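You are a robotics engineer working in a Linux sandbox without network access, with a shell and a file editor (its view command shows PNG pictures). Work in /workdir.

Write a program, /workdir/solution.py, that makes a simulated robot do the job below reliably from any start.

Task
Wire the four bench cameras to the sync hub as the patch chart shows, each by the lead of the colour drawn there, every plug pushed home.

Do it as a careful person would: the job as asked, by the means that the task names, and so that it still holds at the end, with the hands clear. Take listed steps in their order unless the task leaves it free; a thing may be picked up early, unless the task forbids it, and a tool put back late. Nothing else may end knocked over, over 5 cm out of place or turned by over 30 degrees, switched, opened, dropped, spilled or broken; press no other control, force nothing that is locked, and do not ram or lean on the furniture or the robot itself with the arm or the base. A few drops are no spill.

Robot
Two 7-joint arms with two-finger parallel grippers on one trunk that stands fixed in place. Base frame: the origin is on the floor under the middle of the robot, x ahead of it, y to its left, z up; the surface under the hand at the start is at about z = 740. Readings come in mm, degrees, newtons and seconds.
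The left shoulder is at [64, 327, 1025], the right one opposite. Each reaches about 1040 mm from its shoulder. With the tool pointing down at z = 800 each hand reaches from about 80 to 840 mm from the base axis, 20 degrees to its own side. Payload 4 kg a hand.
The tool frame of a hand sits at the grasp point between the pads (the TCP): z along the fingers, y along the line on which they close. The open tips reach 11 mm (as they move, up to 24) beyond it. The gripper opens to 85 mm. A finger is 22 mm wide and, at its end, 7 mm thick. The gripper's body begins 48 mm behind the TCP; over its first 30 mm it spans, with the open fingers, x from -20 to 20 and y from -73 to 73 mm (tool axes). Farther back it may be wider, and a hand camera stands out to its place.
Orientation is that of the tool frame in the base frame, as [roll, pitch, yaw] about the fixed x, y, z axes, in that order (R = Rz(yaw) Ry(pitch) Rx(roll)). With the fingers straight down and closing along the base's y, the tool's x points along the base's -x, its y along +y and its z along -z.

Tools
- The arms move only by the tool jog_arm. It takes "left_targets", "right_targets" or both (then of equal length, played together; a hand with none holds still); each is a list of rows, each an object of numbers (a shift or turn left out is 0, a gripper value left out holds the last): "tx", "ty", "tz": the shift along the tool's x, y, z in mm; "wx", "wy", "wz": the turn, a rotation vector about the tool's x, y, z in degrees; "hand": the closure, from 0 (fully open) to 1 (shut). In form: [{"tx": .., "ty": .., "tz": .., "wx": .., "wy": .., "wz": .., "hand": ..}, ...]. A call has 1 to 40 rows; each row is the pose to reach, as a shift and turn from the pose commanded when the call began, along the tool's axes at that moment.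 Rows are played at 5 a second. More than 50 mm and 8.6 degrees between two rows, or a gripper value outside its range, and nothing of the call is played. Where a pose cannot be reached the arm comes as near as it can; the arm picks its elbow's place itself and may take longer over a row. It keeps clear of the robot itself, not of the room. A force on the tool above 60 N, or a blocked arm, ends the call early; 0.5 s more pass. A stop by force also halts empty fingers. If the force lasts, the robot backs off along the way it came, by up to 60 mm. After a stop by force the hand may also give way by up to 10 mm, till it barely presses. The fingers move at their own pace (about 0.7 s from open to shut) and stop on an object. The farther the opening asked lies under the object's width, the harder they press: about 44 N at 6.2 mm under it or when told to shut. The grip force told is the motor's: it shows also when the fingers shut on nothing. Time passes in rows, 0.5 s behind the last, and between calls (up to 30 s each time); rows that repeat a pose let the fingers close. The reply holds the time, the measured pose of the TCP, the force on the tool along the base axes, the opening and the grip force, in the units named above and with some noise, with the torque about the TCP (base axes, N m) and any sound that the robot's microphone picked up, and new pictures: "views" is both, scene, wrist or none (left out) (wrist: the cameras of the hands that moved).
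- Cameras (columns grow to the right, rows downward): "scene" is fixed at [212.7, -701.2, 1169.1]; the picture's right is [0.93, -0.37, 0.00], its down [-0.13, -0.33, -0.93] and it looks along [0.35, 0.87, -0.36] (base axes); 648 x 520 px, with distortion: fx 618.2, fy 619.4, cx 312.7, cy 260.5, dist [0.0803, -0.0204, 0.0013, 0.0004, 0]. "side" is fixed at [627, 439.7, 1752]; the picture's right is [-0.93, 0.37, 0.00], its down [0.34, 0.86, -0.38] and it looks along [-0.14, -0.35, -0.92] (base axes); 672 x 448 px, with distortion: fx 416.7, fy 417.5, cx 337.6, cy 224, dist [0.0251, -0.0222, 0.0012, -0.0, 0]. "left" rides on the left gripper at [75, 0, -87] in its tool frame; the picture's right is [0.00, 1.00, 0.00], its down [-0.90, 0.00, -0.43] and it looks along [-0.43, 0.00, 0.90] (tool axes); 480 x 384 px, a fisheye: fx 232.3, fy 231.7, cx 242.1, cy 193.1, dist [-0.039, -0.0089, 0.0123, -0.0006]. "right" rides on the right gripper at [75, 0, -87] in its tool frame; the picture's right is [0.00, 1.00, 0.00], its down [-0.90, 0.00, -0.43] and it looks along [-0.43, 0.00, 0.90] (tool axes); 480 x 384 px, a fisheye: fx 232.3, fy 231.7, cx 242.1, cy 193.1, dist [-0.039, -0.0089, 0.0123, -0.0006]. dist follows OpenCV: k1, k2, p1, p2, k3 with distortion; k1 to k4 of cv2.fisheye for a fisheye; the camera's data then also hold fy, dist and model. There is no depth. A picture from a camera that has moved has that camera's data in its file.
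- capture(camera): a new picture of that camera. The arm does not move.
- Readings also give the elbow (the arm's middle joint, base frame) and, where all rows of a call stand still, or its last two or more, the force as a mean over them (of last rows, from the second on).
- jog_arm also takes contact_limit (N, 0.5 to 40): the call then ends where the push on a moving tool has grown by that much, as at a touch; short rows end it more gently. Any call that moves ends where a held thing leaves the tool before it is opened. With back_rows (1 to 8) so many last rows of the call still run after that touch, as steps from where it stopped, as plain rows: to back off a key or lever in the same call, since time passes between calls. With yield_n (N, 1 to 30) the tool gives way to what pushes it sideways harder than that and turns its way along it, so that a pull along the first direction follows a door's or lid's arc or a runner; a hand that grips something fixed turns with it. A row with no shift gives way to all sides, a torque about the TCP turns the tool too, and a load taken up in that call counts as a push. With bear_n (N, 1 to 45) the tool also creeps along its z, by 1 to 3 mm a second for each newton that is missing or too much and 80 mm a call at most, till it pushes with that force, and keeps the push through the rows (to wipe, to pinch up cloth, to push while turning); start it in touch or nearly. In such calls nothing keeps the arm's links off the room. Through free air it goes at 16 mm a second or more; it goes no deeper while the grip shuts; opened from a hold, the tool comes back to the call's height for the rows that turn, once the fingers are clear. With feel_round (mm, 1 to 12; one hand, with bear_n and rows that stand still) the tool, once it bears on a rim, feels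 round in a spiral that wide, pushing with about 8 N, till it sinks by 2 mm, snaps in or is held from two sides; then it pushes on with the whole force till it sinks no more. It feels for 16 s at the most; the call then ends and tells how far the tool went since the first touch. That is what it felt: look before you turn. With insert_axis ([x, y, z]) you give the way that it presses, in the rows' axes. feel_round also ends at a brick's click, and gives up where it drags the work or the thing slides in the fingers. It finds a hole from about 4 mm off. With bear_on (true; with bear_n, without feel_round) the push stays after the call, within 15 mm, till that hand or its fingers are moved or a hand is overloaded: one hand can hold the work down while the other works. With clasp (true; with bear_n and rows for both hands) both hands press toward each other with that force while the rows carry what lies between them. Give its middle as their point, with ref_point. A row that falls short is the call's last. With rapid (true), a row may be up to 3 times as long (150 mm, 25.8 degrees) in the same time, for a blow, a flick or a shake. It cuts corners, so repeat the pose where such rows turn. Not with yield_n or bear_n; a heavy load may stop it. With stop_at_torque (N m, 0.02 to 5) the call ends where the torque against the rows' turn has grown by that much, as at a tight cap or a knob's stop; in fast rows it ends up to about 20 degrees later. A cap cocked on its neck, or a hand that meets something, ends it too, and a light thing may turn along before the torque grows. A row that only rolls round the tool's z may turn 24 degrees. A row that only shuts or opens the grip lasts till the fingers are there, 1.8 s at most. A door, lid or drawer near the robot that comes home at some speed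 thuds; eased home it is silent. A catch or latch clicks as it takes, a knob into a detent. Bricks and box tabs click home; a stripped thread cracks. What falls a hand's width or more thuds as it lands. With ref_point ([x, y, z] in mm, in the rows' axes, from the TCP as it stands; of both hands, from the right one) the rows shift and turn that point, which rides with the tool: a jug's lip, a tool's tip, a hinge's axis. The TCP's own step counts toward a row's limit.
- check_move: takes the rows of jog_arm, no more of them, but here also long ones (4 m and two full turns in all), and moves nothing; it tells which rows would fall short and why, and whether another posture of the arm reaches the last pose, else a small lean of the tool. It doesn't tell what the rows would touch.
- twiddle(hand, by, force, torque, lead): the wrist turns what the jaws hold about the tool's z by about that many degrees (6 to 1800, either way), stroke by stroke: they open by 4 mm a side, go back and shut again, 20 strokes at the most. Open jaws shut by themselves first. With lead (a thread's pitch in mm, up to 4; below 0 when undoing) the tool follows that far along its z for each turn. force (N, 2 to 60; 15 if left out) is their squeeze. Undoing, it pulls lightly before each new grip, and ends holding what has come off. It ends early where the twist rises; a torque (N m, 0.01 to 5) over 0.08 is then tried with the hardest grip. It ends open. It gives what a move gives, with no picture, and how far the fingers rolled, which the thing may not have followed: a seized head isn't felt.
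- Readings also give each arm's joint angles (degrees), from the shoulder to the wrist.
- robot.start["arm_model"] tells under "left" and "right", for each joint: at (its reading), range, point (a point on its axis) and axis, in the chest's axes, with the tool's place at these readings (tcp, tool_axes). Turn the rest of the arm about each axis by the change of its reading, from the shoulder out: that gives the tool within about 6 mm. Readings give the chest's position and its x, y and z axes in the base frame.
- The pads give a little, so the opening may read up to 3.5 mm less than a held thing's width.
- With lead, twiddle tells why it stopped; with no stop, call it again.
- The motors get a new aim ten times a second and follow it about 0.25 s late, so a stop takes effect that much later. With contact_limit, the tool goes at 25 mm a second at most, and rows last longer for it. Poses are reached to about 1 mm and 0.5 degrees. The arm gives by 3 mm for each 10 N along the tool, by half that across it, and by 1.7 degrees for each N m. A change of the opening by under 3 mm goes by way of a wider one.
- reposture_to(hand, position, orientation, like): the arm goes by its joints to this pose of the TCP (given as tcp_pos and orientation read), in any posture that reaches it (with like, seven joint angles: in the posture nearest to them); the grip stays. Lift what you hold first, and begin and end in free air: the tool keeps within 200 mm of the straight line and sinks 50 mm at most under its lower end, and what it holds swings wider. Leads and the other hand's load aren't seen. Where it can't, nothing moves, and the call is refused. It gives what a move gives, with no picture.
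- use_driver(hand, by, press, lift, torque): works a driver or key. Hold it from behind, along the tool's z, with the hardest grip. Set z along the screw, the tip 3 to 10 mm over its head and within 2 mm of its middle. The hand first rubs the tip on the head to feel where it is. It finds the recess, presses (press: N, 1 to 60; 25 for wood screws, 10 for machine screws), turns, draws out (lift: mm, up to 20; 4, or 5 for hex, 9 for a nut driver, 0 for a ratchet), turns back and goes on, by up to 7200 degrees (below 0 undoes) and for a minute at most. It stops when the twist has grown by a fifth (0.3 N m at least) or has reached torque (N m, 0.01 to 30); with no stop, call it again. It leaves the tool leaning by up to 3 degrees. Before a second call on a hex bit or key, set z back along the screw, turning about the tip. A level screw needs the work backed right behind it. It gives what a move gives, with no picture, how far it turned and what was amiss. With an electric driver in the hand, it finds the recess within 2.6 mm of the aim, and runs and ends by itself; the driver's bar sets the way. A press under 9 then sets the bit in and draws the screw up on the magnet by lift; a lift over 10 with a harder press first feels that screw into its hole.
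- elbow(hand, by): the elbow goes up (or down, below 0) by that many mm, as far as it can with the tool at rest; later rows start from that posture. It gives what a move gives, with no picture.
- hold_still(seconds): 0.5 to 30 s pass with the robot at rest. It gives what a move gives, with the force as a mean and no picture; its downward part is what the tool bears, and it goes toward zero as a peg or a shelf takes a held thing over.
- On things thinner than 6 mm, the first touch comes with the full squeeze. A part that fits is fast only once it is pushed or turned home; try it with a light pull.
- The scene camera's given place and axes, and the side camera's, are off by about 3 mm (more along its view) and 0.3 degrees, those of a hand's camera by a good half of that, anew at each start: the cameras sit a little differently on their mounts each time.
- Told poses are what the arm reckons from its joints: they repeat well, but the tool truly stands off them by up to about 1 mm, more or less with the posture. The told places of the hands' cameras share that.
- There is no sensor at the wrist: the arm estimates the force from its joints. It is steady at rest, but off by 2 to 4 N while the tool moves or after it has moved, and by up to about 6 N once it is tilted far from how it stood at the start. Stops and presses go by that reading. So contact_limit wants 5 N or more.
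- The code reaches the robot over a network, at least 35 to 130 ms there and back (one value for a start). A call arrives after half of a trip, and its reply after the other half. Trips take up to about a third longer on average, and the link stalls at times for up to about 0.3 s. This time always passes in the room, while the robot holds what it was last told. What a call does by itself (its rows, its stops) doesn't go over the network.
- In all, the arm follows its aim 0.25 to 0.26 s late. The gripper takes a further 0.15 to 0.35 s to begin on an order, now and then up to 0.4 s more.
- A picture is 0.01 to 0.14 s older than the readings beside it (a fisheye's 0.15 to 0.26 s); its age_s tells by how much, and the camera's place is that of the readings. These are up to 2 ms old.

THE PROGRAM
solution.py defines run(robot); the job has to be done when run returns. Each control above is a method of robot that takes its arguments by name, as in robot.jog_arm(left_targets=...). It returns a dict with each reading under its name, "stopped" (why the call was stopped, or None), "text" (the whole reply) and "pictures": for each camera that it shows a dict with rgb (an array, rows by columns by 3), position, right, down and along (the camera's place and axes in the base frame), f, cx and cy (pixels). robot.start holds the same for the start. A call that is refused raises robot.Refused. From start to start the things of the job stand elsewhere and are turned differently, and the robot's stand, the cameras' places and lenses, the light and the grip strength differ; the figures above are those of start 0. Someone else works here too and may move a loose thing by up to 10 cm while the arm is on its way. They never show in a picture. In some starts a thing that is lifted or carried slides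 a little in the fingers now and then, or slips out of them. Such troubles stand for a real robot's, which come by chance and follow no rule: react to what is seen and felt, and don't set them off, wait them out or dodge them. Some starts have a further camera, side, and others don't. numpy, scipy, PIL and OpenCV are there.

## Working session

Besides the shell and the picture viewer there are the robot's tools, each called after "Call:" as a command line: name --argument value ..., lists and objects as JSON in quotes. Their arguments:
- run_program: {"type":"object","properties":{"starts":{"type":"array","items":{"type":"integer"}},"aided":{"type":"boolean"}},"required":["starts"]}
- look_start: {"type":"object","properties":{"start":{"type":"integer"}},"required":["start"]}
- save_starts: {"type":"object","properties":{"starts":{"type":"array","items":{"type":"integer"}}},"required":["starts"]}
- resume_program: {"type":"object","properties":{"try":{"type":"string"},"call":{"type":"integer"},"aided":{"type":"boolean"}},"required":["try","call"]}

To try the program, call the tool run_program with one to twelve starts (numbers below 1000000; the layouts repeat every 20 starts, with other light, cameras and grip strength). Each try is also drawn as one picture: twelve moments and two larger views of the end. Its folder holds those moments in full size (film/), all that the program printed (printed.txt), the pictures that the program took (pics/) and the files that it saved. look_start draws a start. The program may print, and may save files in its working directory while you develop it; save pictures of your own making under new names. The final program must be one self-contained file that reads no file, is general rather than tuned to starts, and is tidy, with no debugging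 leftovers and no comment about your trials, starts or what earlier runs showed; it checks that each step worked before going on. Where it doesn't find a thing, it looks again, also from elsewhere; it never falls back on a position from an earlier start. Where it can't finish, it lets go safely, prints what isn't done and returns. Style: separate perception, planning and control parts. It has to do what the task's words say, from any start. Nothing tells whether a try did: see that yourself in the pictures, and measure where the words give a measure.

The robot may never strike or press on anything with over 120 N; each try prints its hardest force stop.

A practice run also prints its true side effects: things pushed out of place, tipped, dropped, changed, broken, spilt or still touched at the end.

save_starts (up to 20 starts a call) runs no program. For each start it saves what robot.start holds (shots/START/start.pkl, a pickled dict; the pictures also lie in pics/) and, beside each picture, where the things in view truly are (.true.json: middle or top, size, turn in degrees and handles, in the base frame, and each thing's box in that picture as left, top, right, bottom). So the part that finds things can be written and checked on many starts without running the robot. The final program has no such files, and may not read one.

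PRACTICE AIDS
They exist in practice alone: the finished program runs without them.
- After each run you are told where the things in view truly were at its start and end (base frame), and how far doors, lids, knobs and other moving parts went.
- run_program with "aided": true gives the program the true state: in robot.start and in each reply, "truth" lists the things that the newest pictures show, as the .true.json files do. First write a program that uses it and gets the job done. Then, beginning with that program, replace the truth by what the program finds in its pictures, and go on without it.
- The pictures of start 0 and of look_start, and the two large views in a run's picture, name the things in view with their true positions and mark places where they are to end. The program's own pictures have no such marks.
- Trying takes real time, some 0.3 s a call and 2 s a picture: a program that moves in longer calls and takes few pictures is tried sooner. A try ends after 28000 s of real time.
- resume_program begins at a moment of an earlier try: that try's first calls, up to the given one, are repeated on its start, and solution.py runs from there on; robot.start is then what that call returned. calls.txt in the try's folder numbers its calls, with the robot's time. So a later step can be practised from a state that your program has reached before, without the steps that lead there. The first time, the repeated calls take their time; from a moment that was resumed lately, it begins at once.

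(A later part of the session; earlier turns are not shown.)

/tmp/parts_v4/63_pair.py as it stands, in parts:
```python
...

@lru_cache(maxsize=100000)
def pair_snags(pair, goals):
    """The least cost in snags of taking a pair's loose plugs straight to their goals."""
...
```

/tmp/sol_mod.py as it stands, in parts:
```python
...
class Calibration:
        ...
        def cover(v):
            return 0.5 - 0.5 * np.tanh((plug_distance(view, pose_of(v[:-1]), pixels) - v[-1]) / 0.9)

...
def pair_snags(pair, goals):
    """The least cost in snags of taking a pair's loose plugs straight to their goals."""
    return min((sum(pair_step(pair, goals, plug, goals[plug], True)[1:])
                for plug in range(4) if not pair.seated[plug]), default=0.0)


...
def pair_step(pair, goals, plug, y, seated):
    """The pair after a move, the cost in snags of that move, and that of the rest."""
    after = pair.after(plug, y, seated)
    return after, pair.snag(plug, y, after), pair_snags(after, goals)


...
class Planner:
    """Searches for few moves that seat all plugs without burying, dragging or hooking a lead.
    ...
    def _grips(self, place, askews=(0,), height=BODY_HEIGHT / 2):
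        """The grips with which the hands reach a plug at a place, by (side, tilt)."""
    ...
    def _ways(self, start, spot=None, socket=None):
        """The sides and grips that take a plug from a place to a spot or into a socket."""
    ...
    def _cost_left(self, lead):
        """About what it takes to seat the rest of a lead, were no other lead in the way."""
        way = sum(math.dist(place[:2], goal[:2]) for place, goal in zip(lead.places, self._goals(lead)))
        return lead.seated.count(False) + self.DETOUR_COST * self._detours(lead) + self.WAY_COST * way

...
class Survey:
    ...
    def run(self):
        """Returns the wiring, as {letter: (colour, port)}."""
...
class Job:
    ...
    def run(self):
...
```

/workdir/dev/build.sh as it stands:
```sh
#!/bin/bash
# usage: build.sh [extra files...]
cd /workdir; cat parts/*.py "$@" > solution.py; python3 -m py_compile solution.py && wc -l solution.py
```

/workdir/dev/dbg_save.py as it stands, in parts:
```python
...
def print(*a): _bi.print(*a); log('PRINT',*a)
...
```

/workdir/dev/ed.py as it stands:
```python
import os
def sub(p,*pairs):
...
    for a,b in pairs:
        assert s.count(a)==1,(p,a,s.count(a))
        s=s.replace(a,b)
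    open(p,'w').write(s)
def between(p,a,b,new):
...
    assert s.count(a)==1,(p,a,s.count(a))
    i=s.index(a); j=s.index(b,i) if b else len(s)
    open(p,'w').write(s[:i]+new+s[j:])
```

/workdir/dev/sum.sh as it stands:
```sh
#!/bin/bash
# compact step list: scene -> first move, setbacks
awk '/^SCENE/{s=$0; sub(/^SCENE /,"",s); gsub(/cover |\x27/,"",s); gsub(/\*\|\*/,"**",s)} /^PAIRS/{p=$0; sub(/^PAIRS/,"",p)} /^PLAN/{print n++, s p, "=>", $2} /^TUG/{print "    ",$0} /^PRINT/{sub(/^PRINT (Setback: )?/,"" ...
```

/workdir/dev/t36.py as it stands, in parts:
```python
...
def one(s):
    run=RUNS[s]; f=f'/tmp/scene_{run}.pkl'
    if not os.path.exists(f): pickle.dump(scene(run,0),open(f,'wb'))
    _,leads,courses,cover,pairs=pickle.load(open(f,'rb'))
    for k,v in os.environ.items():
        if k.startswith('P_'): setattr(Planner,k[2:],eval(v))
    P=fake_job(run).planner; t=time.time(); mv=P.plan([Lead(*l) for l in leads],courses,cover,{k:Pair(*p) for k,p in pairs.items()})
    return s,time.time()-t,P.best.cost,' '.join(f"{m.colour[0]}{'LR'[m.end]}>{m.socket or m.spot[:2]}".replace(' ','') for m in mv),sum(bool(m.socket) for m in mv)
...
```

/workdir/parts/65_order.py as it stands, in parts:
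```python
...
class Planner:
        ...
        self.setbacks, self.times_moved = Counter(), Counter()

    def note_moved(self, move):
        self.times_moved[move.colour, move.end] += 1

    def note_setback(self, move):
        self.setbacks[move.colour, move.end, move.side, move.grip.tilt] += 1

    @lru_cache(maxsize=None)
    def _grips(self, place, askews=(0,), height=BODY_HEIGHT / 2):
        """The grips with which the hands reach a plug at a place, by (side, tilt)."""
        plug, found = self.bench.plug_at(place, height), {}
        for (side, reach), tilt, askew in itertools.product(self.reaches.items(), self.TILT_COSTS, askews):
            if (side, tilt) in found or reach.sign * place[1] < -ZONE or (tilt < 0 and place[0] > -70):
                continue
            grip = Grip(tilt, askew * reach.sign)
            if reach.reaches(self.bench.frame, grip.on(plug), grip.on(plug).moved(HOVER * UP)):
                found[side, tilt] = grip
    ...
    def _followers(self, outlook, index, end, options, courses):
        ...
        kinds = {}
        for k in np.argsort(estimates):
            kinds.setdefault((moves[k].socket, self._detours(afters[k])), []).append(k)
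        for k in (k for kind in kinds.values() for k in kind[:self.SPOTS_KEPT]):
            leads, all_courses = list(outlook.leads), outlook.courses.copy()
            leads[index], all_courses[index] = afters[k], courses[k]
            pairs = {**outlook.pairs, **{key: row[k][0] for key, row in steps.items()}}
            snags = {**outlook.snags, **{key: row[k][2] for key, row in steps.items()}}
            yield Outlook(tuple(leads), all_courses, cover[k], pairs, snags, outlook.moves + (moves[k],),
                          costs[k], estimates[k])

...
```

```bash
cd /workdir; cp -r parts /tmp/parts_v5; cp solution.py /tmp/solution_run019_dev.py; cd dev; ./build.sh dev/dbg_save.py; nproc; OMP_NUM_THREADS=1 V=1 python3 t36.py 2>&1 | cut -c1-170
```

```text
2136 solution.py
2
0 20.2 yR>3 gR>(-230,0) gL>2 gR>C yL>A bL>4 rL>(-190,64) rR>5 rL>B bR>D
1 34.6 yR>(-190,-64) bR>(-190,-224) bL>4 rL>(-150,96) rR>5 rL>B bR>D yR>(-230,-32) gR>(-110,0) gL>2 gR>C yR>3 yL>A
2 18.8 bL>4 yR>3 gR>(-70,-64) gL>2 gR>C rL>(-190,32) rR>5 rL>B yL>A bR>D
3 23.1 yR>3 bL>4 rL>(-150,64) rR>5 rL>B bR>D gR>(-230,0) gL>2 gR>C yL>A
4 21.2 gR>(-70,0) gL>2 gR>C bL>4 yR>3 yL>A rL>(-110,0) rR>5 rL>B bR>D
5 25.8 bL>4 rL>(-70,-64) rR>(-70,-192) rL>B rR>5 bR>D yR>3 gR>(-150,320) yL>A gR>(-230,0) gL>2 gR>C
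6 30.7 bL>(-190,32) rL>(-150,0) bL>4 bR>D yR>3 rR>5 gR>(-190,320) yL>A rL>B gR>(-230,0) gL>2 gR>C
7 23.1 yR>3 bL>4 rR>(-150,-384) rL>(-70,-352) bR>D gR>(-150,0) gL>2 gR>C rL>(-230,0) yL>A rR>5 rL>B
8 21.2 yR>3 bL>4 rL>(-150,0) rR>5 rL>B bR>D gR>(-70,-96) gL>2 gR>C yL>A
9 27.9 bR>(-150,-192) bL>4 rL>(-70,32) rR>5 rL>B bR>D yR>3 gR>(-230,0) gL>2 gR>C yL>A
12 29.3 rR>(-70,-352) bR>D yR>3 rL>(-190,0) rR>5 rL>B yL>(-230,128) gR>(-230,0) gL>2 gR>C yL>A bL>4
13 19.3 yR>3 bL>4 rL>(-70,64) rR>5 rL>B bR>D gR>(-230,0) gL>2 gR>C yL>A
14 21.7 bL>4 yR>3 yL>(-70,128) gR>(-70,-64) gL>2 gR>C yL>A rL>(-230,64) rR>5 rL>B bR>D
15 20.5 bL>4 gR>(-150,-32) gL>2 gR>C yR>3 yL>A rL>(-70,96) rR>5 rL>B bR>D
16 29.1 bL>(-150,-32) yR>(-230,32) bL>4 yR>3 bR>(-70,-160) rL>(-110,64) rR>5 rL>B bR>D gR>(-190,-64) gL>2 gR>C yL>A
17 25.6 bR>(-150,-224) bL>4 yR>3 rL>(-150,64) rR>5 rL>B bR>D gR>(-70,64) gL>(-230,128) gR>C gL>2 yL>A
18 29.4 yR>(-190,-64) bL>4 bR>D yR>3 gR>(-150,0) gL>2 gR>C yL>A rL>(-190,64) rR>5 rL>B
19 23.2 bL>4 rL>(-190,0) rR>5 yL>(-70,256) rL>B bR>D gR>(-110,0) gL>2 gR>C yL>A yR>3
0:20.2 1:34.6 2:18.8 3:23.1 4:21.2 5:25.8 6:30.7 7:23.1 8:21.2 9:27.9 12:29.3 13:19.3 14:21.7 15:20.5 16:29.1 17:25.6 18:29.4 19:23.2 | mean 24.71 time 24.0
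```

Call:
run_program --starts '[100,101,102,104,105,106,108,109,110,111,112,113]'

```text
start 100: the simulator could not run this start; take another

start 101: the program ran to its end; ended at 853 s after 396 calls; force stops 0; side effects: none; picture: runs/020_start101/film.png
truly, at the start (base frame, mm): yellow patch lead middle [377.0, 61.0, 744.0]; yellow plug middle [476.0, 146.0, 746.0], turned -67.0 degrees; yellow plug middle [505.0, 73.0, 747.0], turned -70.0 degrees; red patch lead middle [374.0, -117.0, 744.0]; red plug middle [505.0, -123.0, 746.0], turned -110.0 degrees; red plug middle [474.0, -197.0, 746.0], turned -112.0 degrees; green patch lead middle [377.0, 412.0, 743.0]; green plug middle [500.0, 453.0, 746.0], turned -90.0 degrees; green plug middle [500.0, 373.0, 746.0], turned -90.0 degrees; blue patch lead middle [378.0, -4.0, 745.0]; blue plug middle [513.0, 15.0, 746.0], turned -99.0 degrees; blue plug middle [486.0, -68.0, 747.0], turned -102.0 degrees; patch chart middle [827.0, 162.0, 918.0], turned -86.0 degrees
truly, at the end (base frame, mm): yellow patch lead middle [440.0, 230.0, 759.0]; yellow plug middle [547.0, 390.0, 782.0], turned -90.0 degrees; yellow plug middle [546.0, 97.0, 782.0], turned -90.0 degrees; red patch lead middle [437.0, 171.0, 757.0]; red plug middle [547.0, 270.0, 782.0], turned -90.0 degrees; red plug middle [546.0, 29.0, 782.0], turned -90.0 degrees; green patch lead middle [431.0, 12.0, 759.0]; green plug middle [547.0, 131.0, 782.0], turned -90.0 degrees; green plug middle [546.0, -110.0, 782.0], turned -90.0 degrees; blue patch lead middle [439.0, -80.0, 757.0]; blue plug middle [547.0, 63.0, 782.0], turned -90.0 degrees; blue plug middle [546.0, -230.0, 782.0], turned -90.0 degrees
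Setback: something is in the way of the right hand's fingers.
All four cameras are wired as the chart shows.

start 102: the program did not end by itself; ended at 108 s after 62 calls; force stops 0; side effects: none; picture: runs/020_start102/film.png
truly, at the start (base frame, mm): yellow patch lead middle [430.0, 35.0, 743.0]; yellow plug middle [528.0, 103.0, 746.0], turned -62.0 degrees; yellow plug middle [566.0, 32.0, 746.0], turned -62.0 degrees; red patch lead middle [319.0, -311.0, 741.0]; red plug middle [427.0, -240.0, 746.0], turned -75.0 degrees; red plug middle [448.0, -317.0, 746.0], turned -75.0 degrees; green patch lead middle [343.0, 305.0, 742.0]; green plug middle [473.0, 310.0, 746.0], turned -106.0 degrees; green plug middle [451.0, 233.0, 746.0], turned -106.0 degrees; blue patch lead middle [364.0, -89.0, 743.0]; blue plug middle [488.0, -52.0, 746.0], turned -91.0 degrees; blue plug middle [486.0, -132.0, 746.0], turned -91.0 degrees; patch chart middle [863.0, -102.0, 918.0], turned -93.0 degrees
truly, at the end (base frame, mm): yellow patch lead middle [430.0, 35.0, 743.0]; yellow plug middle [528.0, 103.0, 746.0], turned -62.0 degrees; yellow plug middle [566.0, 32.0, 746.0], turned -62.0 degrees; red patch lead middle [319.0, -311.0, 741.0]; red plug middle [427.0, -240.0, 746.0], turned -75.0 degrees; red plug middle [448.0, -317.0, 746.0], turned -75.0 degrees; green patch lead middle [343.0, 305.0, 742.0]; green plug middle [473.0, 310.0, 746.0], turned -106.0 degrees; green plug middle [451.0, 233.0, 746.0], turned -106.0 degrees; blue patch lead middle [425.0, -57.0, 752.0]; blue plug middle [596.0, -37.0, 781.0], turned -90.0 degrees; blue plug middle [489.0, -133.0, 746.0], turned -102.0 degrees

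start 104: the program ran to its end; ended at 681 s after 316 calls; force stops 0; side effects: none; picture: runs/020_start104/film.png
truly, at the start (base frame, mm): yellow patch lead middle [291.0, 197.0, 744.0]; yellow plug middle [410.0, 249.0, 746.0], turned -84.0 degrees; yellow plug middle [419.0, 169.0, 746.0], turned -84.0 degrees; red patch lead middle [332.0, -233.0, 743.0]; red plug middle [459.0, -211.0, 746.0], turned -98.0 degrees; red plug middle [448.0, -290.0, 746.0], turned -98.0 degrees; green patch lead middle [272.0, 305.0, 744.0]; green plug middle [381.0, 380.0, 746.0], turned -76.0 degrees; green plug middle [401.0, 298.0, 747.0], turned -73.0 degrees; blue patch lead middle [271.0, -26.0, 743.0]; blue plug middle [380.0, 43.0, 746.0], turned -75.0 degrees; blue plug middle [400.0, -34.0, 746.0], turned -75.0 degrees; patch chart middle [763.0, -1.0, 918.0], turned -75.0 degrees
truly, at the end (base frame, mm): yellow patch lead middle [389.0, 242.0, 757.0]; yellow plug middle [496.0, 390.0, 782.0], turned -90.0 degrees; yellow plug middle [497.0, 97.0, 782.0], turned -90.0 degrees; red patch lead middle [381.0, 150.0, 759.0]; red plug middle [497.0, 270.0, 782.0], turned -90.0 degrees; red plug middle [497.0, 29.0, 782.0], turned -90.0 degrees; green patch lead middle [380.0, 9.0, 758.0]; green plug middle [496.0, 131.0, 782.0], turned -90.0 degrees; green plug middle [496.0, -110.0, 782.0], turned -91.0 degrees; blue patch lead middle [388.0, -80.0, 760.0]; blue plug middle [496.0, 63.0, 782.0], turned -90.0 degrees; blue plug middle [497.0, -230.0, 782.0], turned -90.0 degrees
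All four cameras are wired as the chart shows.

start 105: the program ran to its end; ended at 549 s after 261 calls; force stops 0; side effects: none; picture: runs/020_start105/film.png
truly, at the start (base frame, mm): yellow patch lead middle [320.0, -71.0, 743.0]; yellow plug middle [418.0, 14.0, 746.0], turned -67.0 degrees; yellow plug middle [449.0, -60.0, 746.0], turned -67.0 degrees; red patch lead middle [271.0, -323.0, 743.0]; red plug middle [400.0, -323.0, 746.0], turned -106.0 degrees; red plug middle [376.0, -399.0, 746.0], turned -109.0 degrees; green patch lead middle [319.0, 221.0, 743.0]; green plug middle [434.0, 281.0, 746.0], turned -80.0 degrees; green plug middle [448.0, 202.0, 746.0], turned -80.0 degrees; blue patch lead middle [306.0, -166.0, 744.0]; blue plug middle [409.0, -112.0, 747.0], turned -86.0 degrees; blue plug middle [449.0, -198.0, 746.0], turned -89.0 degrees; patch chart middle [747.0, -43.0, 918.0], turned -88.0 degrees
truly, at the end (base frame, mm): yellow patch lead middle [388.0, 89.0, 759.0]; yellow plug middle [497.0, 240.0, 782.0], turned -90.0 degrees; yellow plug middle [496.0, -53.0, 782.0], turned -90.0 degrees; red patch lead middle [382.0, 5.0, 757.0]; red plug middle [496.0, 120.0, 782.0], turned -90.0 degrees; red plug middle [496.0, -121.0, 782.0], turned -90.0 degrees; green patch lead middle [381.0, -137.0, 758.0]; green plug middle [496.0, -19.0, 782.0], turned -90.0 degrees; green plug middle [496.0, -260.0, 782.0], turned -90.0 degrees; blue patch lead middle [390.0, -234.0, 756.0]; blue plug middle [496.0, -87.0, 782.0], turned -90.0 degrees; blue plug middle [496.0, -380.0, 782.0], turned -90.0 degrees
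All four cameras are wired as the chart shows.

start 106: the program ran to its end; ended at 581 s after 262 calls; force stops 0; side effects: none; picture: runs/020_start106/film.png
truly, at the start (base frame, mm): yellow patch lead middle [384.0, 15.0, 743.0]; yellow plug middle [478.0, 104.0, 746.0], turned -65.0 degrees; yellow plug middle [512.0, 31.0, 746.0], turned -65.0 degrees; red patch lead middle [303.0, -239.0, 744.0]; red plug middle [426.0, -243.0, 747.0], turned -114.0 degrees; red plug middle [405.0, -338.0, 746.0], turned -118.0 degrees; green patch lead middle [311.0, 288.0, 743.0]; green plug middle [429.0, 341.0, 746.0], turned -84.0 degrees; green plug middle [438.0, 261.0, 746.0], turned -84.0 degrees; blue patch lead middle [304.0, -117.0, 744.0]; blue plug middle [401.0, -25.0, 747.0], turned -62.0 degrees; blue plug middle [428.0, -100.0, 746.0], turned -64.0 degrees; patch chart middle [775.0, 73.0, 918.0], turned -90.0 degrees
truly, at the end (base frame, mm): yellow patch lead middle [440.0, 139.0, 756.0]; yellow plug middle [547.0, 290.0, 782.0], turned -90.0 degrees; yellow plug middle [546.0, -3.0, 782.0], turned -90.0 degrees; red patch lead middle [451.0, 1.0, 763.0]; red plug middle [545.0, 169.0, 782.0], turned -87.0 degrees; red plug middle [546.0, -71.0, 782.0], turned -90.0 degrees; green patch lead middle [431.0, -88.0, 758.0]; green plug middle [547.0, 31.0, 782.0], turned -90.0 degrees; green plug middle [546.0, -210.0, 782.0], turned -90.0 degrees; blue patch lead middle [451.0, -150.0, 761.0]; blue plug middle [546.0, -37.0, 782.0], turned -90.0 degrees; blue plug middle [546.0, -329.0, 782.0], turned -94.0 degrees; patch chart middle [775.0, 73.0, 918.0], turned -90.0 degrees
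All four cameras are wired as the chart shows.

start 108: the program ran to its end; ended at 561 s after 265 calls; force stops 0; side effects: none; picture: runs/020_start108/film.png
truly, at the start (base frame, mm): yellow patch lead middle [428.0, 35.0, 743.0]; yellow plug middle [553.0, 67.0, 746.0], turned -94.0 degrees; yellow plug middle [548.0, -13.0, 746.0], turned -94.0 degrees; red patch lead middle [462.0, -436.0, 743.0]; red plug middle [542.0, -335.0, 746.0], turned -57.0 degrees; red plug middle [587.0, -402.0, 746.0], turned -57.0 degrees; green patch lead middle [364.0, 312.0, 743.0]; green plug middle [487.0, 272.0, 746.0], turned -126.0 degrees; green plug middle [440.0, 207.0, 746.0], turned -126.0 degrees; blue patch lead middle [430.0, -138.0, 743.0]; blue plug middle [534.0, -61.0, 746.0], turned -71.0 degrees; blue plug middle [560.0, -137.0, 746.0], turned -71.0 degrees; patch chart middle [876.0, -73.0, 918.0], turned -85.0 degrees
truly, at the end (base frame, mm): yellow patch lead middle [489.0, 143.0, 756.0]; yellow plug middle [597.0, 290.0, 782.0], turned -90.0 degrees; yellow plug middle [596.0, -3.0, 782.0], turned -90.0 degrees; red patch lead middle [481.0, 50.0, 758.0]; red plug middle [597.0, 169.0, 782.0], turned -90.0 degrees; red plug middle [596.0, -71.0, 781.0], turned -90.0 degrees; green patch lead middle [482.0, -97.0, 757.0]; green plug middle [597.0, 30.0, 782.0], turned -90.0 degrees; green plug middle [596.0, -210.0, 782.0], turned -90.0 degrees; blue patch lead middle [488.0, -180.0, 760.0]; blue plug middle [596.0, -37.0, 782.0], turned -90.0 degrees; blue plug middle [596.0, -330.0, 782.0], turned -90.0 degrees
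All four cameras are wired as the chart shows.

start 109: the simulator could not run this start; take another

start 110: the program ran to its end; ended at 604 s after 283 calls; force stops 0; side effects: none; picture: runs/020_start110/film.png
truly, at the start (base frame, mm): yellow patch lead middle [480.0, 181.0, 743.0]; yellow plug middle [605.0, 213.0, 746.0], turned -93.0 degrees; yellow plug middle [601.0, 133.0, 746.0], turned -94.0 degrees; red patch lead middle [439.0, -289.0, 743.0]; red plug middle [559.0, -240.0, 746.0], turned -86.0 degrees; red plug middle [565.0, -320.0, 746.0], turned -86.0 degrees; green patch lead middle [377.0, 322.0, 741.0]; green plug middle [504.0, 347.0, 746.0], turned -97.0 degrees; green plug middle [495.0, 268.0, 746.0], turned -97.0 degrees; blue patch lead middle [404.0, 45.0, 743.0]; blue plug middle [527.0, 17.0, 746.0], turned -121.0 degrees; blue plug middle [495.0, -51.0, 746.0], turned -120.0 degrees
truly, at the end (base frame, mm): yellow patch lead middle [540.0, 193.0, 756.0]; yellow plug middle [647.0, 340.0, 781.0], turned -90.0 degrees; yellow plug middle [647.0, 47.0, 782.0], turned -90.0 degrees; red patch lead middle [531.0, 100.0, 759.0]; red plug middle [647.0, 220.0, 782.0], turned -90.0 degrees; red plug middle [646.0, -21.0, 782.0], turned -90.0 degrees; green patch lead middle [535.0, -63.0, 759.0]; green plug middle [647.0, 81.0, 782.0], turned -90.0 degrees; green plug middle [646.0, -161.0, 782.0], turned -87.0 degrees; blue patch lead middle [539.0, -124.0, 758.0]; blue plug middle [647.0, 12.0, 782.0], turned -90.0 degrees; blue plug middle [646.0, -280.0, 782.0], turned -90.0 degrees; patch chart middle [900.0, 111.0, 918.0], turned -92.0 degrees
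All four cameras are wired as the chart shows.

start 111: the program ran to its end; ended at 510 s after 238 calls; force stops 0; side effects: none; picture: runs/020_start111/film.png
truly, at the start (base frame, mm): yellow patch lead middle [493.0, 144.0, 743.0]; yellow plug middle [619.0, 174.0, 746.0], turned -94.0 degrees; yellow plug middle [613.0, 94.0, 746.0], turned -94.0 degrees; red patch lead middle [518.0, -278.0, 743.0]; red plug middle [622.0, -201.0, 746.0], turned -71.0 degrees; red plug middle [647.0, -277.0, 746.0], turned -71.0 degrees; green patch lead middle [440.0, 377.0, 742.0]; green plug middle [566.0, 345.0, 746.0], turned -122.0 degrees; green plug middle [523.0, 277.0, 746.0], turned -122.0 degrees; blue patch lead middle [543.0, -99.0, 743.0]; blue plug middle [644.0, -18.0, 746.0], turned -69.0 degrees; blue plug middle [672.0, -92.0, 746.0], turned -69.0 degrees
truly, at the end (base frame, mm): yellow patch lead middle [590.0, 193.0, 757.0]; yellow plug middle [697.0, 340.0, 782.0], turned -90.0 degrees; yellow plug middle [697.0, 47.0, 782.0], turned -90.0 degrees; red patch lead middle [581.0, 99.0, 759.0]; red plug middle [696.0, 219.0, 783.0], turned -89.0 degrees; red plug middle [696.0, -21.0, 782.0], turned -90.0 degrees; green patch lead middle [581.0, -47.0, 758.0]; green plug middle [696.0, 80.0, 782.0], turned -90.0 degrees; green plug middle [696.0, -160.0, 782.0], turned -91.0 degrees; blue patch lead middle [588.0, -131.0, 760.0]; blue plug middle [696.0, 12.0, 782.0], turned -90.0 degrees; blue plug middle [696.0, -280.0, 782.0], turned -90.0 degrees
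All four cameras are wired as the chart shows.

start 112: the program ran to its end; ended at 556 s after 278 calls; force stops 0; side effects: none; picture: runs/020_start112/film.png
truly, at the start (base frame, mm): yellow patch lead middle [420.0, 1.0, 743.0]; yellow plug middle [516.0, 84.0, 746.0], turned -68.0 degrees; yellow plug middle [552.0, 10.0, 746.0], turned -67.0 degrees; red patch lead middle [454.0, -188.0, 744.0]; red plug middle [584.0, -186.0, 746.0], turned -108.0 degrees; red plug middle [559.0, -261.0, 746.0], turned -108.0 degrees; green patch lead middle [375.0, 275.0, 741.0]; green plug middle [491.0, 332.0, 746.0], turned -82.0 degrees; green plug middle [503.0, 253.0, 746.0], turned -82.0 degrees; blue patch lead middle [427.0, -98.0, 745.0]; blue plug middle [549.0, -48.0, 747.0], turned -83.0 degrees; blue plug middle [551.0, -128.0, 747.0], turned -84.0 degrees
truly, at the end (base frame, mm): yellow patch lead middle [539.0, 183.0, 758.0]; yellow plug middle [647.0, 340.0, 782.0], turned -90.0 degrees; yellow plug middle [647.0, 47.0, 782.0], turned -90.0 degrees; red patch lead middle [537.0, 122.0, 757.0]; red plug middle [647.0, 220.0, 782.0], turned -90.0 degrees; red plug middle [646.0, -21.0, 782.0], turned -90.0 degrees; green patch lead middle [531.0, -40.0, 758.0]; green plug middle [647.0, 80.0, 782.0], turned -90.0 degrees; green plug middle [646.0, -160.0, 782.0], turned -90.0 degrees; blue patch lead middle [539.0, -133.0, 759.0]; blue plug middle [646.0, 12.0, 782.0], turned -90.0 degrees; blue plug middle [646.0, -280.0, 782.0], turned -91.0 degrees
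All four cameras are wired as the chart shows.

start 113: the program ran to its end; ended at 547 s after 252 calls; force stops 0; side effects: none; picture: runs/020_start113/film.png
truly, at the start (base frame, mm): yellow patch lead middle [433.0, 78.0, 743.0]; yellow plug middle [528.0, 166.0, 746.0], turned -65.0 degrees; yellow plug middle [562.0, 93.0, 746.0], turned -65.0 degrees; red patch lead middle [477.0, -175.0, 743.0]; red plug middle [591.0, -113.0, 746.0], turned -80.0 degrees; red plug middle [605.0, -192.0, 746.0], turned -80.0 degrees; green patch lead middle [437.0, 379.0, 743.0]; green plug middle [565.0, 357.0, 746.0], turned -118.0 degrees; green plug middle [528.0, 286.0, 746.0], turned -118.0 degrees; blue patch lead middle [475.0, 57.0, 746.0]; blue plug middle [609.0, 39.0, 746.0], turned -115.0 degrees; blue plug middle [574.0, -33.0, 746.0], turned -115.0 degrees; patch chart middle [894.0, -33.0, 918.0], turned -82.0 degrees
truly, at the end (base frame, mm): yellow patch lead middle [539.0, 234.0, 758.0]; yellow plug middle [647.0, 390.0, 782.0], turned -90.0 degrees; yellow plug middle [646.0, 97.0, 782.0], turned -90.0 degrees; red patch lead middle [537.0, 175.0, 760.0]; red plug middle [646.0, 271.0, 782.0], turned -94.0 degrees; red plug middle [647.0, 29.0, 782.0], turned -90.0 degrees; green patch lead middle [530.0, 9.0, 760.0]; green plug middle [646.0, 130.0, 782.0], turned -90.0 degrees; green plug middle [646.0, -110.0, 782.0], turned -90.0 degrees; blue patch lead middle [535.0, -84.0, 759.0]; blue plug middle [647.0, 62.0, 782.0], turned -90.0 degrees; blue plug middle [646.0, -230.0, 782.0], turned -90.0 degrees; patch chart middle [894.0, -33.0, 918.0], turned -82.0 degrees
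All four cameras are wired as the chart shows.
```

```bash
cd /workdir; ls runs | grep 020; ls runs/020_start102 | head -50 | tr '\n' ' '; echo; cat runs/020_start102/printed.txt; tail -8 runs/020_start102/log.txt | cut -c1-250; tail -3 runs/020_start102/calls.txt | cut -c1-200; free -m; df -h /workdir /tmp | cat; du -sh runs; ls runs/020_start100 runs/020_start109 2>&1 | head
```

```text
020_start100
020_start101
020_start102
020_start104
020_start105
020_start106
020_start108
020_start109
020_start110
020_start111
020_start112
020_start113
cal.pkl calls.txt film film.png log.txt pics printed.txt solution.py v001.pkl v002.pkl v003.pkl v004.pkl v005.pkl v006.pkl v007.pkl v008.pkl v009.pkl v010.pkl v011.pkl v012.pkl v013.pkl v014.pkl v015.pkl v016.pkl v017.pkl v018.pkl v019.pkl v020.pkl v021.pkl v022.pkl v023.pkl 
   #58 l 105.0 7 [570.9 -36.3 873.1] -0.5 F [-1.7  0.4 -1.3] w 19.1 E [315, 177, 1322] j [32, 45, -16, 75, 28, 52, 123]
   look 21 left
   advance blue 3.1
   #60 l 108.0 12 [ 486.5  280.  1025.8] -0.6 F [-1.5 -2.  -1.2] w 19.1 E [195, 364, 1422] j [-12, 20, -25, 88, 8, 74, 166]
   look 22 left
   look 23 right
SCENE y:-69,128,26|-30,56,23 r:-167,-218,17|-145,-295,15 g:-125,326,-15|-147,249,-16 b:*|-105,-116,-10 cover []
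PAIRS
60 108.0 s jog_arm
61 108.1 s capture
62 108.1 s capture
               total        used        free      shared  buff/cache   available
Mem:            3984         388        3128          13         704        3596
Swap:              0           0           0
Filesystem      Size  Used Avail Use% Mounted on
/dev/vda        252G  7.7G   74G  10% /
/dev/vda        252G  7.7G   74G  10% /
6.0G	runs
runs/020_start100:
cal.pkl
log.txt
pics
printed.txt
solution.py
v001.pkl
v002.pkl
v003.pkl
v004.pkl
```

```bash
cd /workdir; for s in 100 109; do ls runs/020_start$s | tr '\n' ' ' | cut -c1-200; echo; tail -4 runs/020_start$s/log.txt | cut -c1-220; cat runs/020_start$s/printed.txt; ls -l --time-style=full-iso runs/020_start$s/log.txt runs/020_start$s/solution.py| cut -c25-; done; for s in 101 102 104 105 106 108 110 111 112 113; do stat -c '%y %n' runs/020_start$s/solution.py runs/020_start$s/log.txt | cut -c12-19,36- | tr '\n' ' '; echo; done; cat /sys/fs/cgroup/memory.events /sys/fs/cgroup/memory.peak /sys/fs/cgroup/memory.max 2>/dev/null; dmesg 2>/dev/null | tail -5 | cut -c1-200
```

```text
cal.pkl log.txt pics printed.txt solution.py v001.pkl v002.pkl v003.pkl v004.pkl v005.pkl v006.pkl v007.pkl v008.pkl v009.pkl v010.pkl v011.pkl v012.pkl v013.pkl v014.pkl v015.pkl v016.pkl v017.pkl v0

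   look 21 left
   look 22 right
SCENE y:-131,75,13|* r:-82,-224,28|-44,-296,26 g:-44,338,-19|-72,262,-21 b:-31,-55,13|-20,-135,8 cover []
PAIRS yb0y
   5122 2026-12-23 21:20:17.550854013 +0000 runs/020_start100/log.txt
 102297 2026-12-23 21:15:44.905533297 +0000 runs/020_start100/solution.py
cal.pkl log.txt pics printed.txt solution.py v001.pkl v002.pkl v003.pkl v004.pkl v005.pkl v006.pkl v007.pkl v008.pkl v009.pkl v010.pkl v011.pkl v012.pkl v013.pkl v014.pkl v015.pkl v016.pkl v017.pkl 

   look 17 right
UPPER 17 red blue ['r', 'b']
SCENE y:-107,77,-16|-129,-2,-20 r:-81,-191,-23|-115,-263,-25 g:-43,343,8|-33,263,6 b:-93,-60,13|-81,-140,12 cover []
PAIRS rb2b
   3184 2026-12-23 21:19:56.114853229 +0000 runs/020_start109/log.txt
 102297 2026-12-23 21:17:37.469317448 +0000 runs/020_start109/solution.py
21:15:47 runs/020_start101/solution.py 21:50:57 runs/020_start101/log.txt 
21:15:44 runs/020_start102/solution.py 21:19:45 runs/020_start102/log.txt 
21:15:47 runs/020_start104/solution.py 21:47:05 runs/020_start104/log.txt 
21:16:25 runs/020_start105/solution.py 21:43:14 runs/020_start105/log.txt 
21:16:27 runs/020_start106/solution.py 21:43:35 runs/020_start106/log.txt 
21:16:19 runs/020_start108/solution.py 21:43:13 runs/020_start108/log.txt 
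21:17:31 runs/020_start110/solution.py 21:44:54 runs/020_start110/log.txt 
21:17:44 runs/020_start111/solution.py 21:42:06 runs/020_start111/log.txt 
21:17:44 runs/020_start112/solution.py 21:45:13 runs/020_start112/log.txt 
21:16:23 runs/020_start113/solution.py 21:42:00 runs/020_start113/log.txt 
```

```bash
cd /workdir/dev; cat > /tmp/e.py <<'E'
from ed import *
sub('../parts/63_pair.py',("@lru_cache(maxsize=100000)\ndef pair_snags","@lru_cache(maxsize=10000)\ndef pair_snags"),("@lru_cache(maxsize=100000)\ndef pair_step","@lru_cache(maxsize=20000)\ndef pair_step"))
sub('../parts/65_order.py',
("    @lru_cache(maxsize=None)\n    def _ways","    @lru_cache(maxsize=20000)\n    def _ways"),
("    @lru_cache(maxsize=None)\n    def _detours","    @lru_cache(maxsize=10000)\n    def _detours"),
("    @lru_cache(maxsize=None)\n    def _cost_left","    @lru_cache(maxsize=10000)\n    def _cost_left"),
("        @lru_cache(maxsize=None)\n        def options","        @lru_cache(maxsize=300)\n        def options"),
("all_courses, cover[k], pairs","all_courses, cover[k].copy(), pairs"),
)
E
PYTHONPATH=. python3 /tmp/e.py; ./build.sh dev/dbg_save.py; head -12 lib.py; OMP_NUM_THREADS=1 python3 t37.py 9 0 2
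```

```text
2136 solution.py
import sys,glob,pickle,time,json,os
src=''.join(open(f).read() for f in sorted(glob.glob('/workdir/parts/*.py')))
open('/tmp/sol_mod.py','w').write(src)
sys.path.insert(0,'/tmp')
from sol_mod import *
np.set_printoptions(precision=2,suppress=True,linewidth=170)
def lv(run,n,corr=True):
    d=pickle.load(open(f'/workdir/runs/{run}/v{n:03d}.pkl','rb'))
    v=View(d['pic'],Pose(*d['tool']),d['opening'])
    if corr: v.correct(d['mount'])
    v.side=d['side'];v.truth=d.get('truth');v.opening=d['opening'];v.t=d['t'];v.n=n
    return v
imported (93, 92)
9 20.1 27.9 (330, 330) 100000 58147 36861 9023
0 22.6 20.2 (381, 381) 100000 100000 69349 16992
2 21.7 18.8 (403, 403) 100000 100000 98069 25107Traceback (most recent call last):
  File "/tmp/e.py", line 2, in <module>
    sub('../parts/63_pair.py',("@lru_cache(maxsize=100000)\ndef pair_snags","@lru_cache(maxsize=10000)\ndef pair_snags"),("@lru_cache(maxsize=100000)\ndef pair_step","@lru_cache(maxsize=20000)\ndef pair_step"))
    ~~~^^^^^^^^^^^^^^^^^^^^^^^^^^^^^^^^^^^^^^^^^^^^^^^^^^^^^^^^^^^^^^^^^^^^^^^^^^^^^^^^^^^^^^^^^^^^^^^^^^^^^^^^^^^^^^^^^^^^^^^^^^^^^^^^^^^^^^^^^^^^^^^^^^^^^^^^^^^^^^^^^^^^^^^^^^^^^^^^^^^^^^^^^^^^^^^^^^^^^^^^^^^
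  File "/workdir/dev/ed.py", line 3, in sub
    p=os.path.join('/workdir',p); s=open(p).read()
                                    ~~~~^^^
FileNotFoundError: [Errno 2] No such file or directory: '/workdir/../parts/63_pair.py'
```

```bash
cd /workdir/dev; sed -i "s#'../parts#'parts#" /tmp/e.py; PYTHONPATH=. python3 /tmp/e.py; OMP_NUM_THREADS=1 python3 t37.py 9 0 2
```

```text
imported (93, 93)
9 38.8 27.9 (196, 196) 20000 10000 20000 9023
0 38.1 20.2 (204, 205) 20000 10000 20000 10000
2 32.3 18.8 (205, 206) 20000 10000 20000 10000
```

```bash
cd /workdir; for s in 101 104 106; do echo == $s; dev/sum.sh 020_start$s | cut -c1-150; done
```

```text
== 101
0 y:-70,72,21|-39,-5,20 r:-40,-209,-19|-71,-284,-22 g:-47,375,2|-46,294,0 b:-31,-68,-7|-57,-153,-12 [] yb2y rb2b => yRl>(-110,-96,-15)
1 y:-70,69,32|-98,-96,0 r:-40,-210,-19|-71,-284,-22 g:-46,375,2|-46,294,0 b:-32,-68,-3|-71,-154,-11 [] yb1b rb2b => bRr>(-190,-224,-45)
2 y:-70,73,26|-114,-107,-5 r:-96,-181,-16|-121,-263,-18 g:-46,375,2|-46,294,1 b:-32,-68,-2|-187,-227,-46 [bR<r0.1] yr0r yb1b rb1r => bLl>4
3 y:-70,70,32|-114,-107,-6 r:-96,-181,-15|-122,-263,-18 g:-47,375,2|-47,294,0 b:*|-185,-226,-57 [] yr0r yb1b rb1r => rLr>(-70,128,45)
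4 y:-70,70,33|-112,-108,-7 r:-71,126,50|-128,-277,-65 g:-47,375,2|-46,294,0 b:*|-159,-202,-53 [bR<r1.0] yr0r yb1b rb0r => rRr>5
5 y:-70,69,31|-112,-107,-8 r:-71,116,32|* g:-47,375,2|-47,294,0 b:*|-157,-201,-51 [] yr1r yb1b rb1r => rLl>B
6 y:-70,69,31|-112,-108,-7 r:** g:-47,375,1|-46,294,0 b:*|-157,-201,-52 [] yr1r yb1b rb1r => bRr>D
7 y:-71,73,25|-112,-108,-7 r:** g:-47,375,2|-46,294,0 b:** [] yr1r yb1b rb1r => yRl>(-230,-32,-45)
     pop
8 y:-76,61,-7|-227,-33,-44 r:** g:-47,375,2|-46,294,0 b:*|16,-310,-20 [] yr2y yb1 rb1r => bRr>D
     TUG blue ('right', (-39, -285, -28), (-118, -243, -28))
     ! something is in the way of the right hand's fingers.
9 y:-76,61,-7|-227,-33,-44 r:** g:-47,375,2|-46,294,0 b:*|-12,-316,-42 [] yr2y yb1 rb1r => bRr>D
10 y:-76,57,-2|-227,-33,-44 r:** g:-47,375,1|-46,294,1 b:** [] yr2y yb1 rb1r => yRl>3
11 y:-77,57,-19|* r:** g:-47,375,2|-45,294,0 b:** [] yr2y yb0y rb1r => yLl>(-110,96,45)
12 y:-105,100,41|* r:** g:-47,375,2|-46,294,1 b:** [] yr2y yb0y rb1r => gRl>(-190,0,-45)
13 y:-104,100,40|* r:** g:-85,328,39|-188,-1,-51 b:** [] yr2y yg0g yb0y rg1g rb1r => gLl>2
14 y:-106,99,40|* r:** g:*|-191,-15,-58 b:** [yL<g0.4] yr2y yg1g yb0y rg0g rb1r => gRr>C
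15 y:-105,100,43|* r:** g:** b:** [] yr2y yg1g yb0y rg1g rb1r gb1g => yLl>A
     ! All four cameras are wired as the chart shows.
== 104
0 y:-88,168,6|-79,88,3 r:-33,-292,-7|-44,-372,-9 g:-118,301,14|-97,219,16 b:-115,-32,18|-94,-110,16 [] yg2g => bLl>4
1 y:-88,168,5|-79,88,3 r:-33,-292,-7|-44,-372,-9 g:-118,301,14|-97,219,16 b:*|-90,-116,-7 [] yg2g => gRl(-5,0)>(-190,96,-30)
2 y:-110,168,5|-80,87,0 r:-33,-292,-7|-44,-372,-9 g:-118,301,22|-182,97,-26 b:*|-90,-116,-7 [] yg1y => gLl(5,0)>(-70,256,-30)
3 y:-109,167,1|-80,86,-1 r:-33,-292,-7|-44,-372,-9 g:-70,260,-9|-180,92,-44 b:*|-90,-116,-7 [] yg1y => yLl(5,0)>A
4 y:*|-80,74,-40 r:-33,-292,-7|-44,-372,-9 g:-71,260,-9|-162,136,-30 b:*|-90,-116,-7 [gR<y0.8] yg0y => yRr>(-230,96,-45)
5 y:*|-236,89,-82 r:-33,-292,-7|-43,-372,-9 g:-71,260,-9|-161,136,-31 b:*|-90,-116,-6 [] yg0y => gRl(5,0)>(-70,160,0)
6 y:*|-230,80,-89 r:-33,-292,-7|-43,-372,-9 g:-70,260,-11|-71,155,-17 b:*|-90,-116,-6 [] yg0y => yRr>3
7 y:** r:-33,-292,-7|-44,-372,-9 g:-69,260,-11|-70,157,-19 b:*|-90,-116,-7 [] yg0y => gRl>(-70,-64,-30)
8 y:** r:-32,-292,-7|-44,-372,-9 g:-58,268,26|-79,-68,-67 b:*|-86,-122,-16 [] yg1g gb1g => gLl>2
9 y:** r:-32,-292,-7|-44,-372,-9 g:*|-71,-52,-70 b:*|-86,-122,-16 [] yg1g gb1g => gRr>C
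     TUG green ('right', (-192, 108, -104), (-135, 125, -59))
10 y:** r:-32,-292,-7|-44,-372,-9 g:*|-59,-65,-70 b:*|-84,-124,-20 [] yg1g gb1g => gRr>C
     TUG green None
11 y:** r:-33,-292,-7|-44,-372,-9 g:** b:*|-83,-126,-25 [] yg1g gb0g => rLr>(-110,0,45)
12 y:** r:-112,-4,49|-52,-363,-50 g:** b:*|-83,-126,-24 [] yg1g rg1r rb0r gb0g => rRr>5
13 y:** r:-104,-1,15|* g:** b:*|-83,-127,-26 [] yg1g rg0r rb1r gb0g => rLl>B
14 y:** r:** g:** b:*|-83,-126,-25 [] yr1r yg1g rg1r rb1r gb0g => bRr>D
     ! All four cameras are wired as the chart shows.
== 106
0 y:-69,129,23|-35,56,21 r:-120,-227,-23|-141,-323,-28 g:-118,363,8|-109,283,6 b:-147,1,28|-119,-72,28 [] yb0b rb2r => yRl>3
1 y:-70,129,22|* r:-120,-227,-23|-141,-323,-28 g:-118,363,8|-109,283,6 b:-156,11,35|-119,-73,28 [] yb0b rb2r => rLr>(-230,0,45)
2 y:-70,129,22|* r:-228,-8,49|-142,-323,-32 g:-118,363,7|-109,283,6 b:-151,7,35|-119,-73,26 [rL<y0.6, rL<b0.1] yb0b rb1b => bLl>4
3 y:-70,128,22|* r:-173,32,66|-142,-324,-36 g:-118,363,7|-109,283,6 b:*|-64,-91,13 [] yr1y yb0b rb0b => bRr>D
4 y:-71,130,31|* r:-160,-40,89|-141,-323,-31 g:-118,363,7|-109,282,6 b:** [rL<y0.4, rL<b0.2] yr0y yb0b rb1b => rLl>(-150,32,45)
5 y:-70,130,31|* r:-96,-5,44|-140,-323,-32 g:-118,363,7|-109,283,6 b:** [rL<y1.0, rL<b1.0] yr0y yb0b rb2r => gRl(-5,0)>(-190,320,-45)
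6 y:-70,130,32|* r:-97,-5,45|-140,-323,-32 g:-123,357,-35|-189,321,-40 b:** [rL<y1.0, rL<b1.0] yr0y yb0b rb2r => yLl>A
7 y:** r:-124,36,71|-140,-325,-36 g:-123,357,-35|-189,321,-40 b:** [rL<y0.4] yr1y yb0b rb2r => rRr>5
8 y:** r:-123,40,70|* g:-123,357,-35|-189,321,-40 b:** [rL<y0.2] yr1y yb0b rb3r => rLl>B
9 y:** r:** g:-123,357,-34|-189,321,-40 b:** [] yr1y yb0b rb3r => gRl(5,0)>(-190,0,-45)
10 y:** r:** g:-127,354,49|-191,3,-51 b:** [] yr1y yb0b rg1 rb3r => gLl>2
11 y:** r:** g:*|-181,-35,-55 b:** [] yr1y yg1g yb0b rg0g rb3r gb1 => gRr>C
     ! All four cameras are wired as the chart shows.
```

```bash
cd /workdir/dev; cat fin.py | head -20; python3 fin.py 020_start101 020_start106 020_start110 020_start113
```

```text
from fake import *
ims=[]
for run in sys.argv[1:]:
    job=fake_job(run); N=len(glob.glob(f'../runs/{run}/v[0-9]*.pkl')); V=[lv(run,n) for n in range(N-13,N+1)]
    V=[v for v in V if v.pose.p[2]>1100 and v.pose.R[2,2]<-.85][-2:]
    im=mosaic(V,job.station.hub.p,1.25,z=15)[:200,110:690].copy(); cv2.putText(im,run[9:],(2,190),0,.6,(200,0,200),2); ims.append(im)
save('a',ims,3)Traceback (most recent call last):
  File "/workdir/dev/fin.py", line 6, in <module>
    im=mosaic(V,job.station.hub.p,1.25,z=15)[:200,110:690].copy(); cv2.putText(im,run[9:],(2,190),0,.6,(200,0,200),2); ims.append(im)
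       ~~~~~~^^^^^^^^^^^^^^^^^^^^^^^^^^^^^^^
  File "/workdir/dev/lib.py", line 50, in mosaic
    return np.ascontiguousarray(np.clip(tot/w[...,None],0,255).astype(np.uint8))
                                            ~^^^^^^^^^^
TypeError: 'float' object is not subscriptable
```

View /workdir/view/a.png

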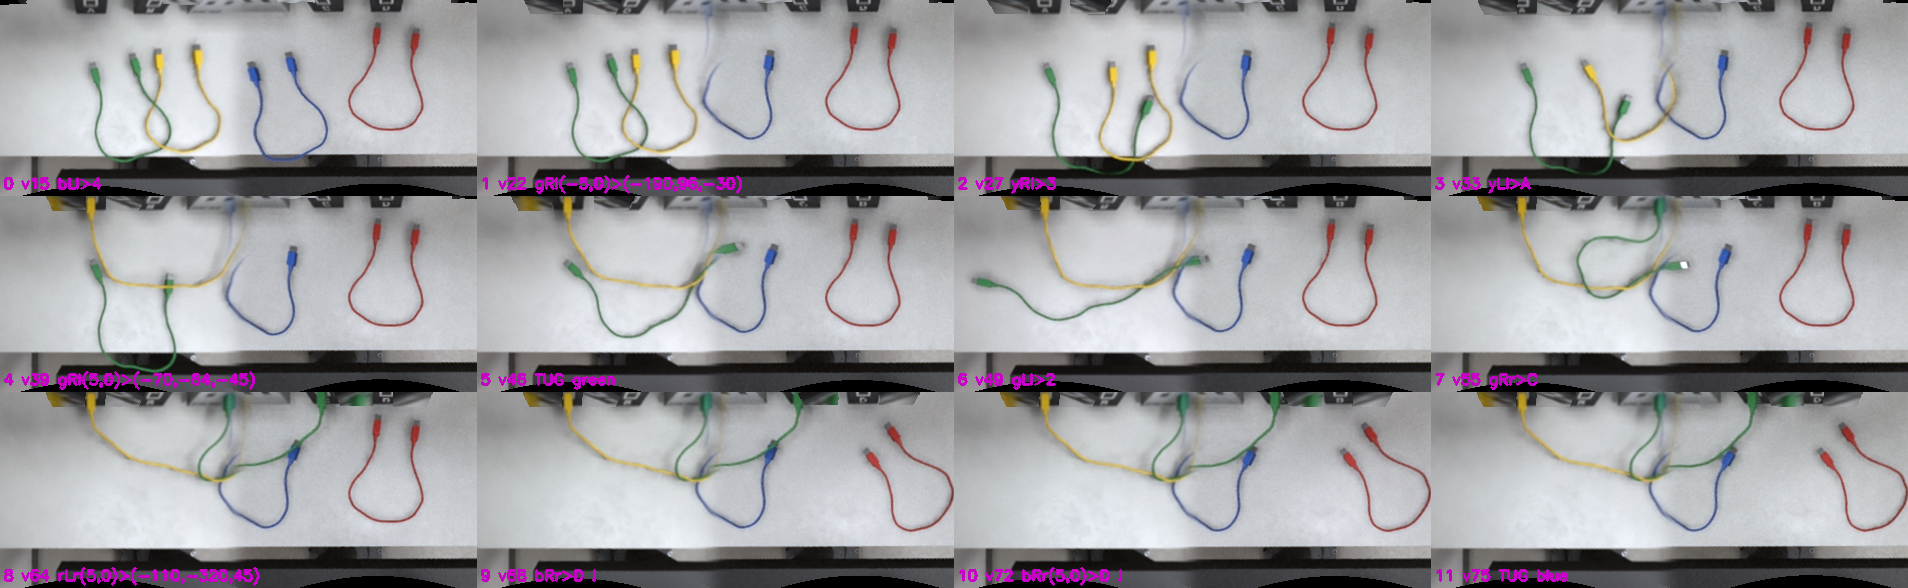

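```bash
cd /workdir/dev; sed -i 's/range(N-13,N+1)/range(N-22,N+1)/' fin.py; python3 fin.py 020_start101 020_start106 020_start110 020_start113 020_start104 020_start111 && echo ok
```

```text
ok
```

View /workdir/view/a.png

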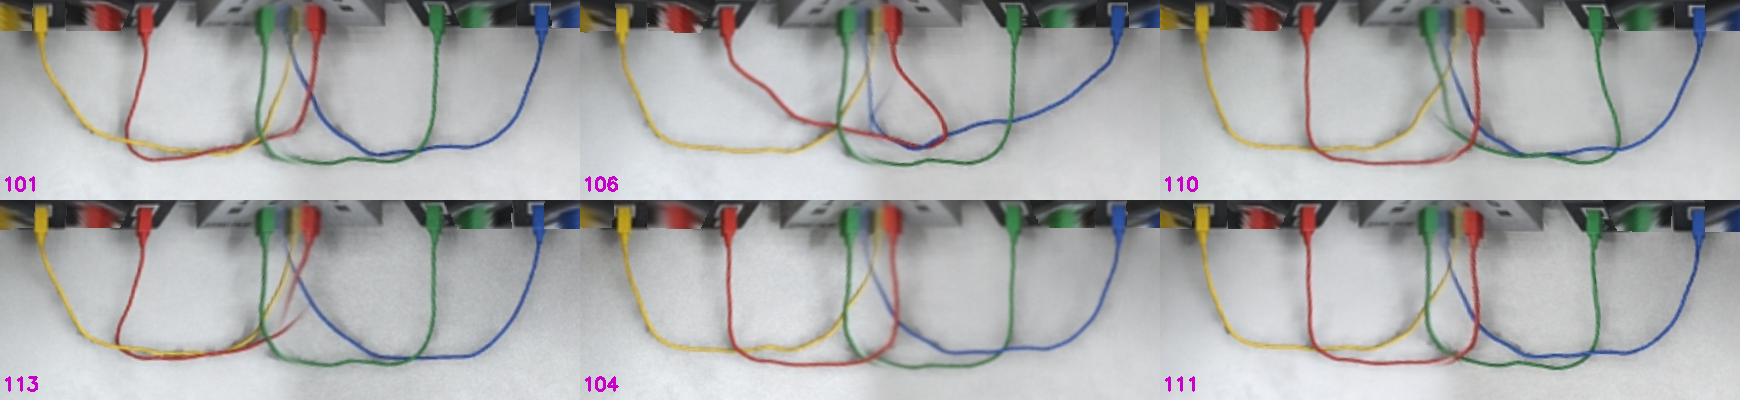

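```bash
cd /workdir/dev; cat > t38.py <<'E'
from t36 import *
import cProfile,pstats
cProfile.run('one(9)','/tmp/prof'); pstats.Stats('/tmp/prof').sort_stats('tottime').print_stats(14)
print(pair_step.cache_info(),pair_snags.cache_info(),Planner._ways.cache_info(),Planner._cost_left.cache_info(),Planner._grips.cache_info())
E
OMP_NUM_THREADS=1 python3 t38.py | tail -22 | cut -c1-130; for b in 60 120; do OMP_NUM_THREADS=1 P_BEAM=$b python3 t36.py; done
```

```text
   Ordered by: internal time
   List reduced from 263 to 14 due to restriction <14>

   ncalls  tottime  percall  cumtime  percall filename:lineno(function)
   116308    8.046    0.000   56.565    0.000 /tmp/sol_mod.py:1212(_followers)
  1368505    4.439    0.000    9.763    0.000 /tmp/sol_mod.py:979(snag)
  1368505    4.249    0.000   16.928    0.000 /tmp/sol_mod.py:954(after)
  3385514    2.970    0.000    4.767    0.000 /tmp/sol_mod.py:949(passed)
1368505/239581    2.925    0.000   34.803    0.000 /tmp/sol_mod.py:995(pair_step)
1548904/551663    2.268    0.000   29.133    0.000 /tmp/sol_mod.py:991(<genexpr>)
6428984/6428980    2.115    0.000    4.002    0.000 {built-in method builtins.sum}
   261914    1.614    0.000    1.614    0.000 {method 'reduce' of 'numpy.ufunc' objects}
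    25309    1.609    0.000   37.226    0.001 /tmp/sol_mod.py:1196(_pair_steps)
  3201150    1.546    0.000    2.110    0.000 /tmp/sol_mod.py:940(crossings)
    50618    1.384    0.000    2.408    0.000 /tmp/sol_mod.py:1082(likely_cover)
  3458529    1.275    0.000    1.878    0.000 {built-in method builtins.sorted}
  6249015    1.241    0.000    1.241    0.000 {built-in method builtins.hash}


CacheInfo(hits=601850, misses=1368505, maxsize=20000, currsize=20000) CacheInfo(hits=950397, misses=418114, maxsize=10000, currsiz
0:20.2 1:34.6 2:18.8 3:23.1 4:21.2 5:26.2 6:68.6 7:23.1 8:21.2 9:27.9 12:29.3 13:19.3 14:21.7 15:20.5 16:29.3 17:25.6 18:29.4 19:24.0 | mean 26.89 time 12.0
0:20.2 1:34.6 2:18.8 3:23.1 4:21.2 5:25.8 6:68.6 7:23.1 8:21.2 9:27.9 12:29.3 13:19.3 14:21.7 15:20.5 16:29.3 17:25.6 18:29.4 19:23.6 | mean 26.84 time 22.4
```

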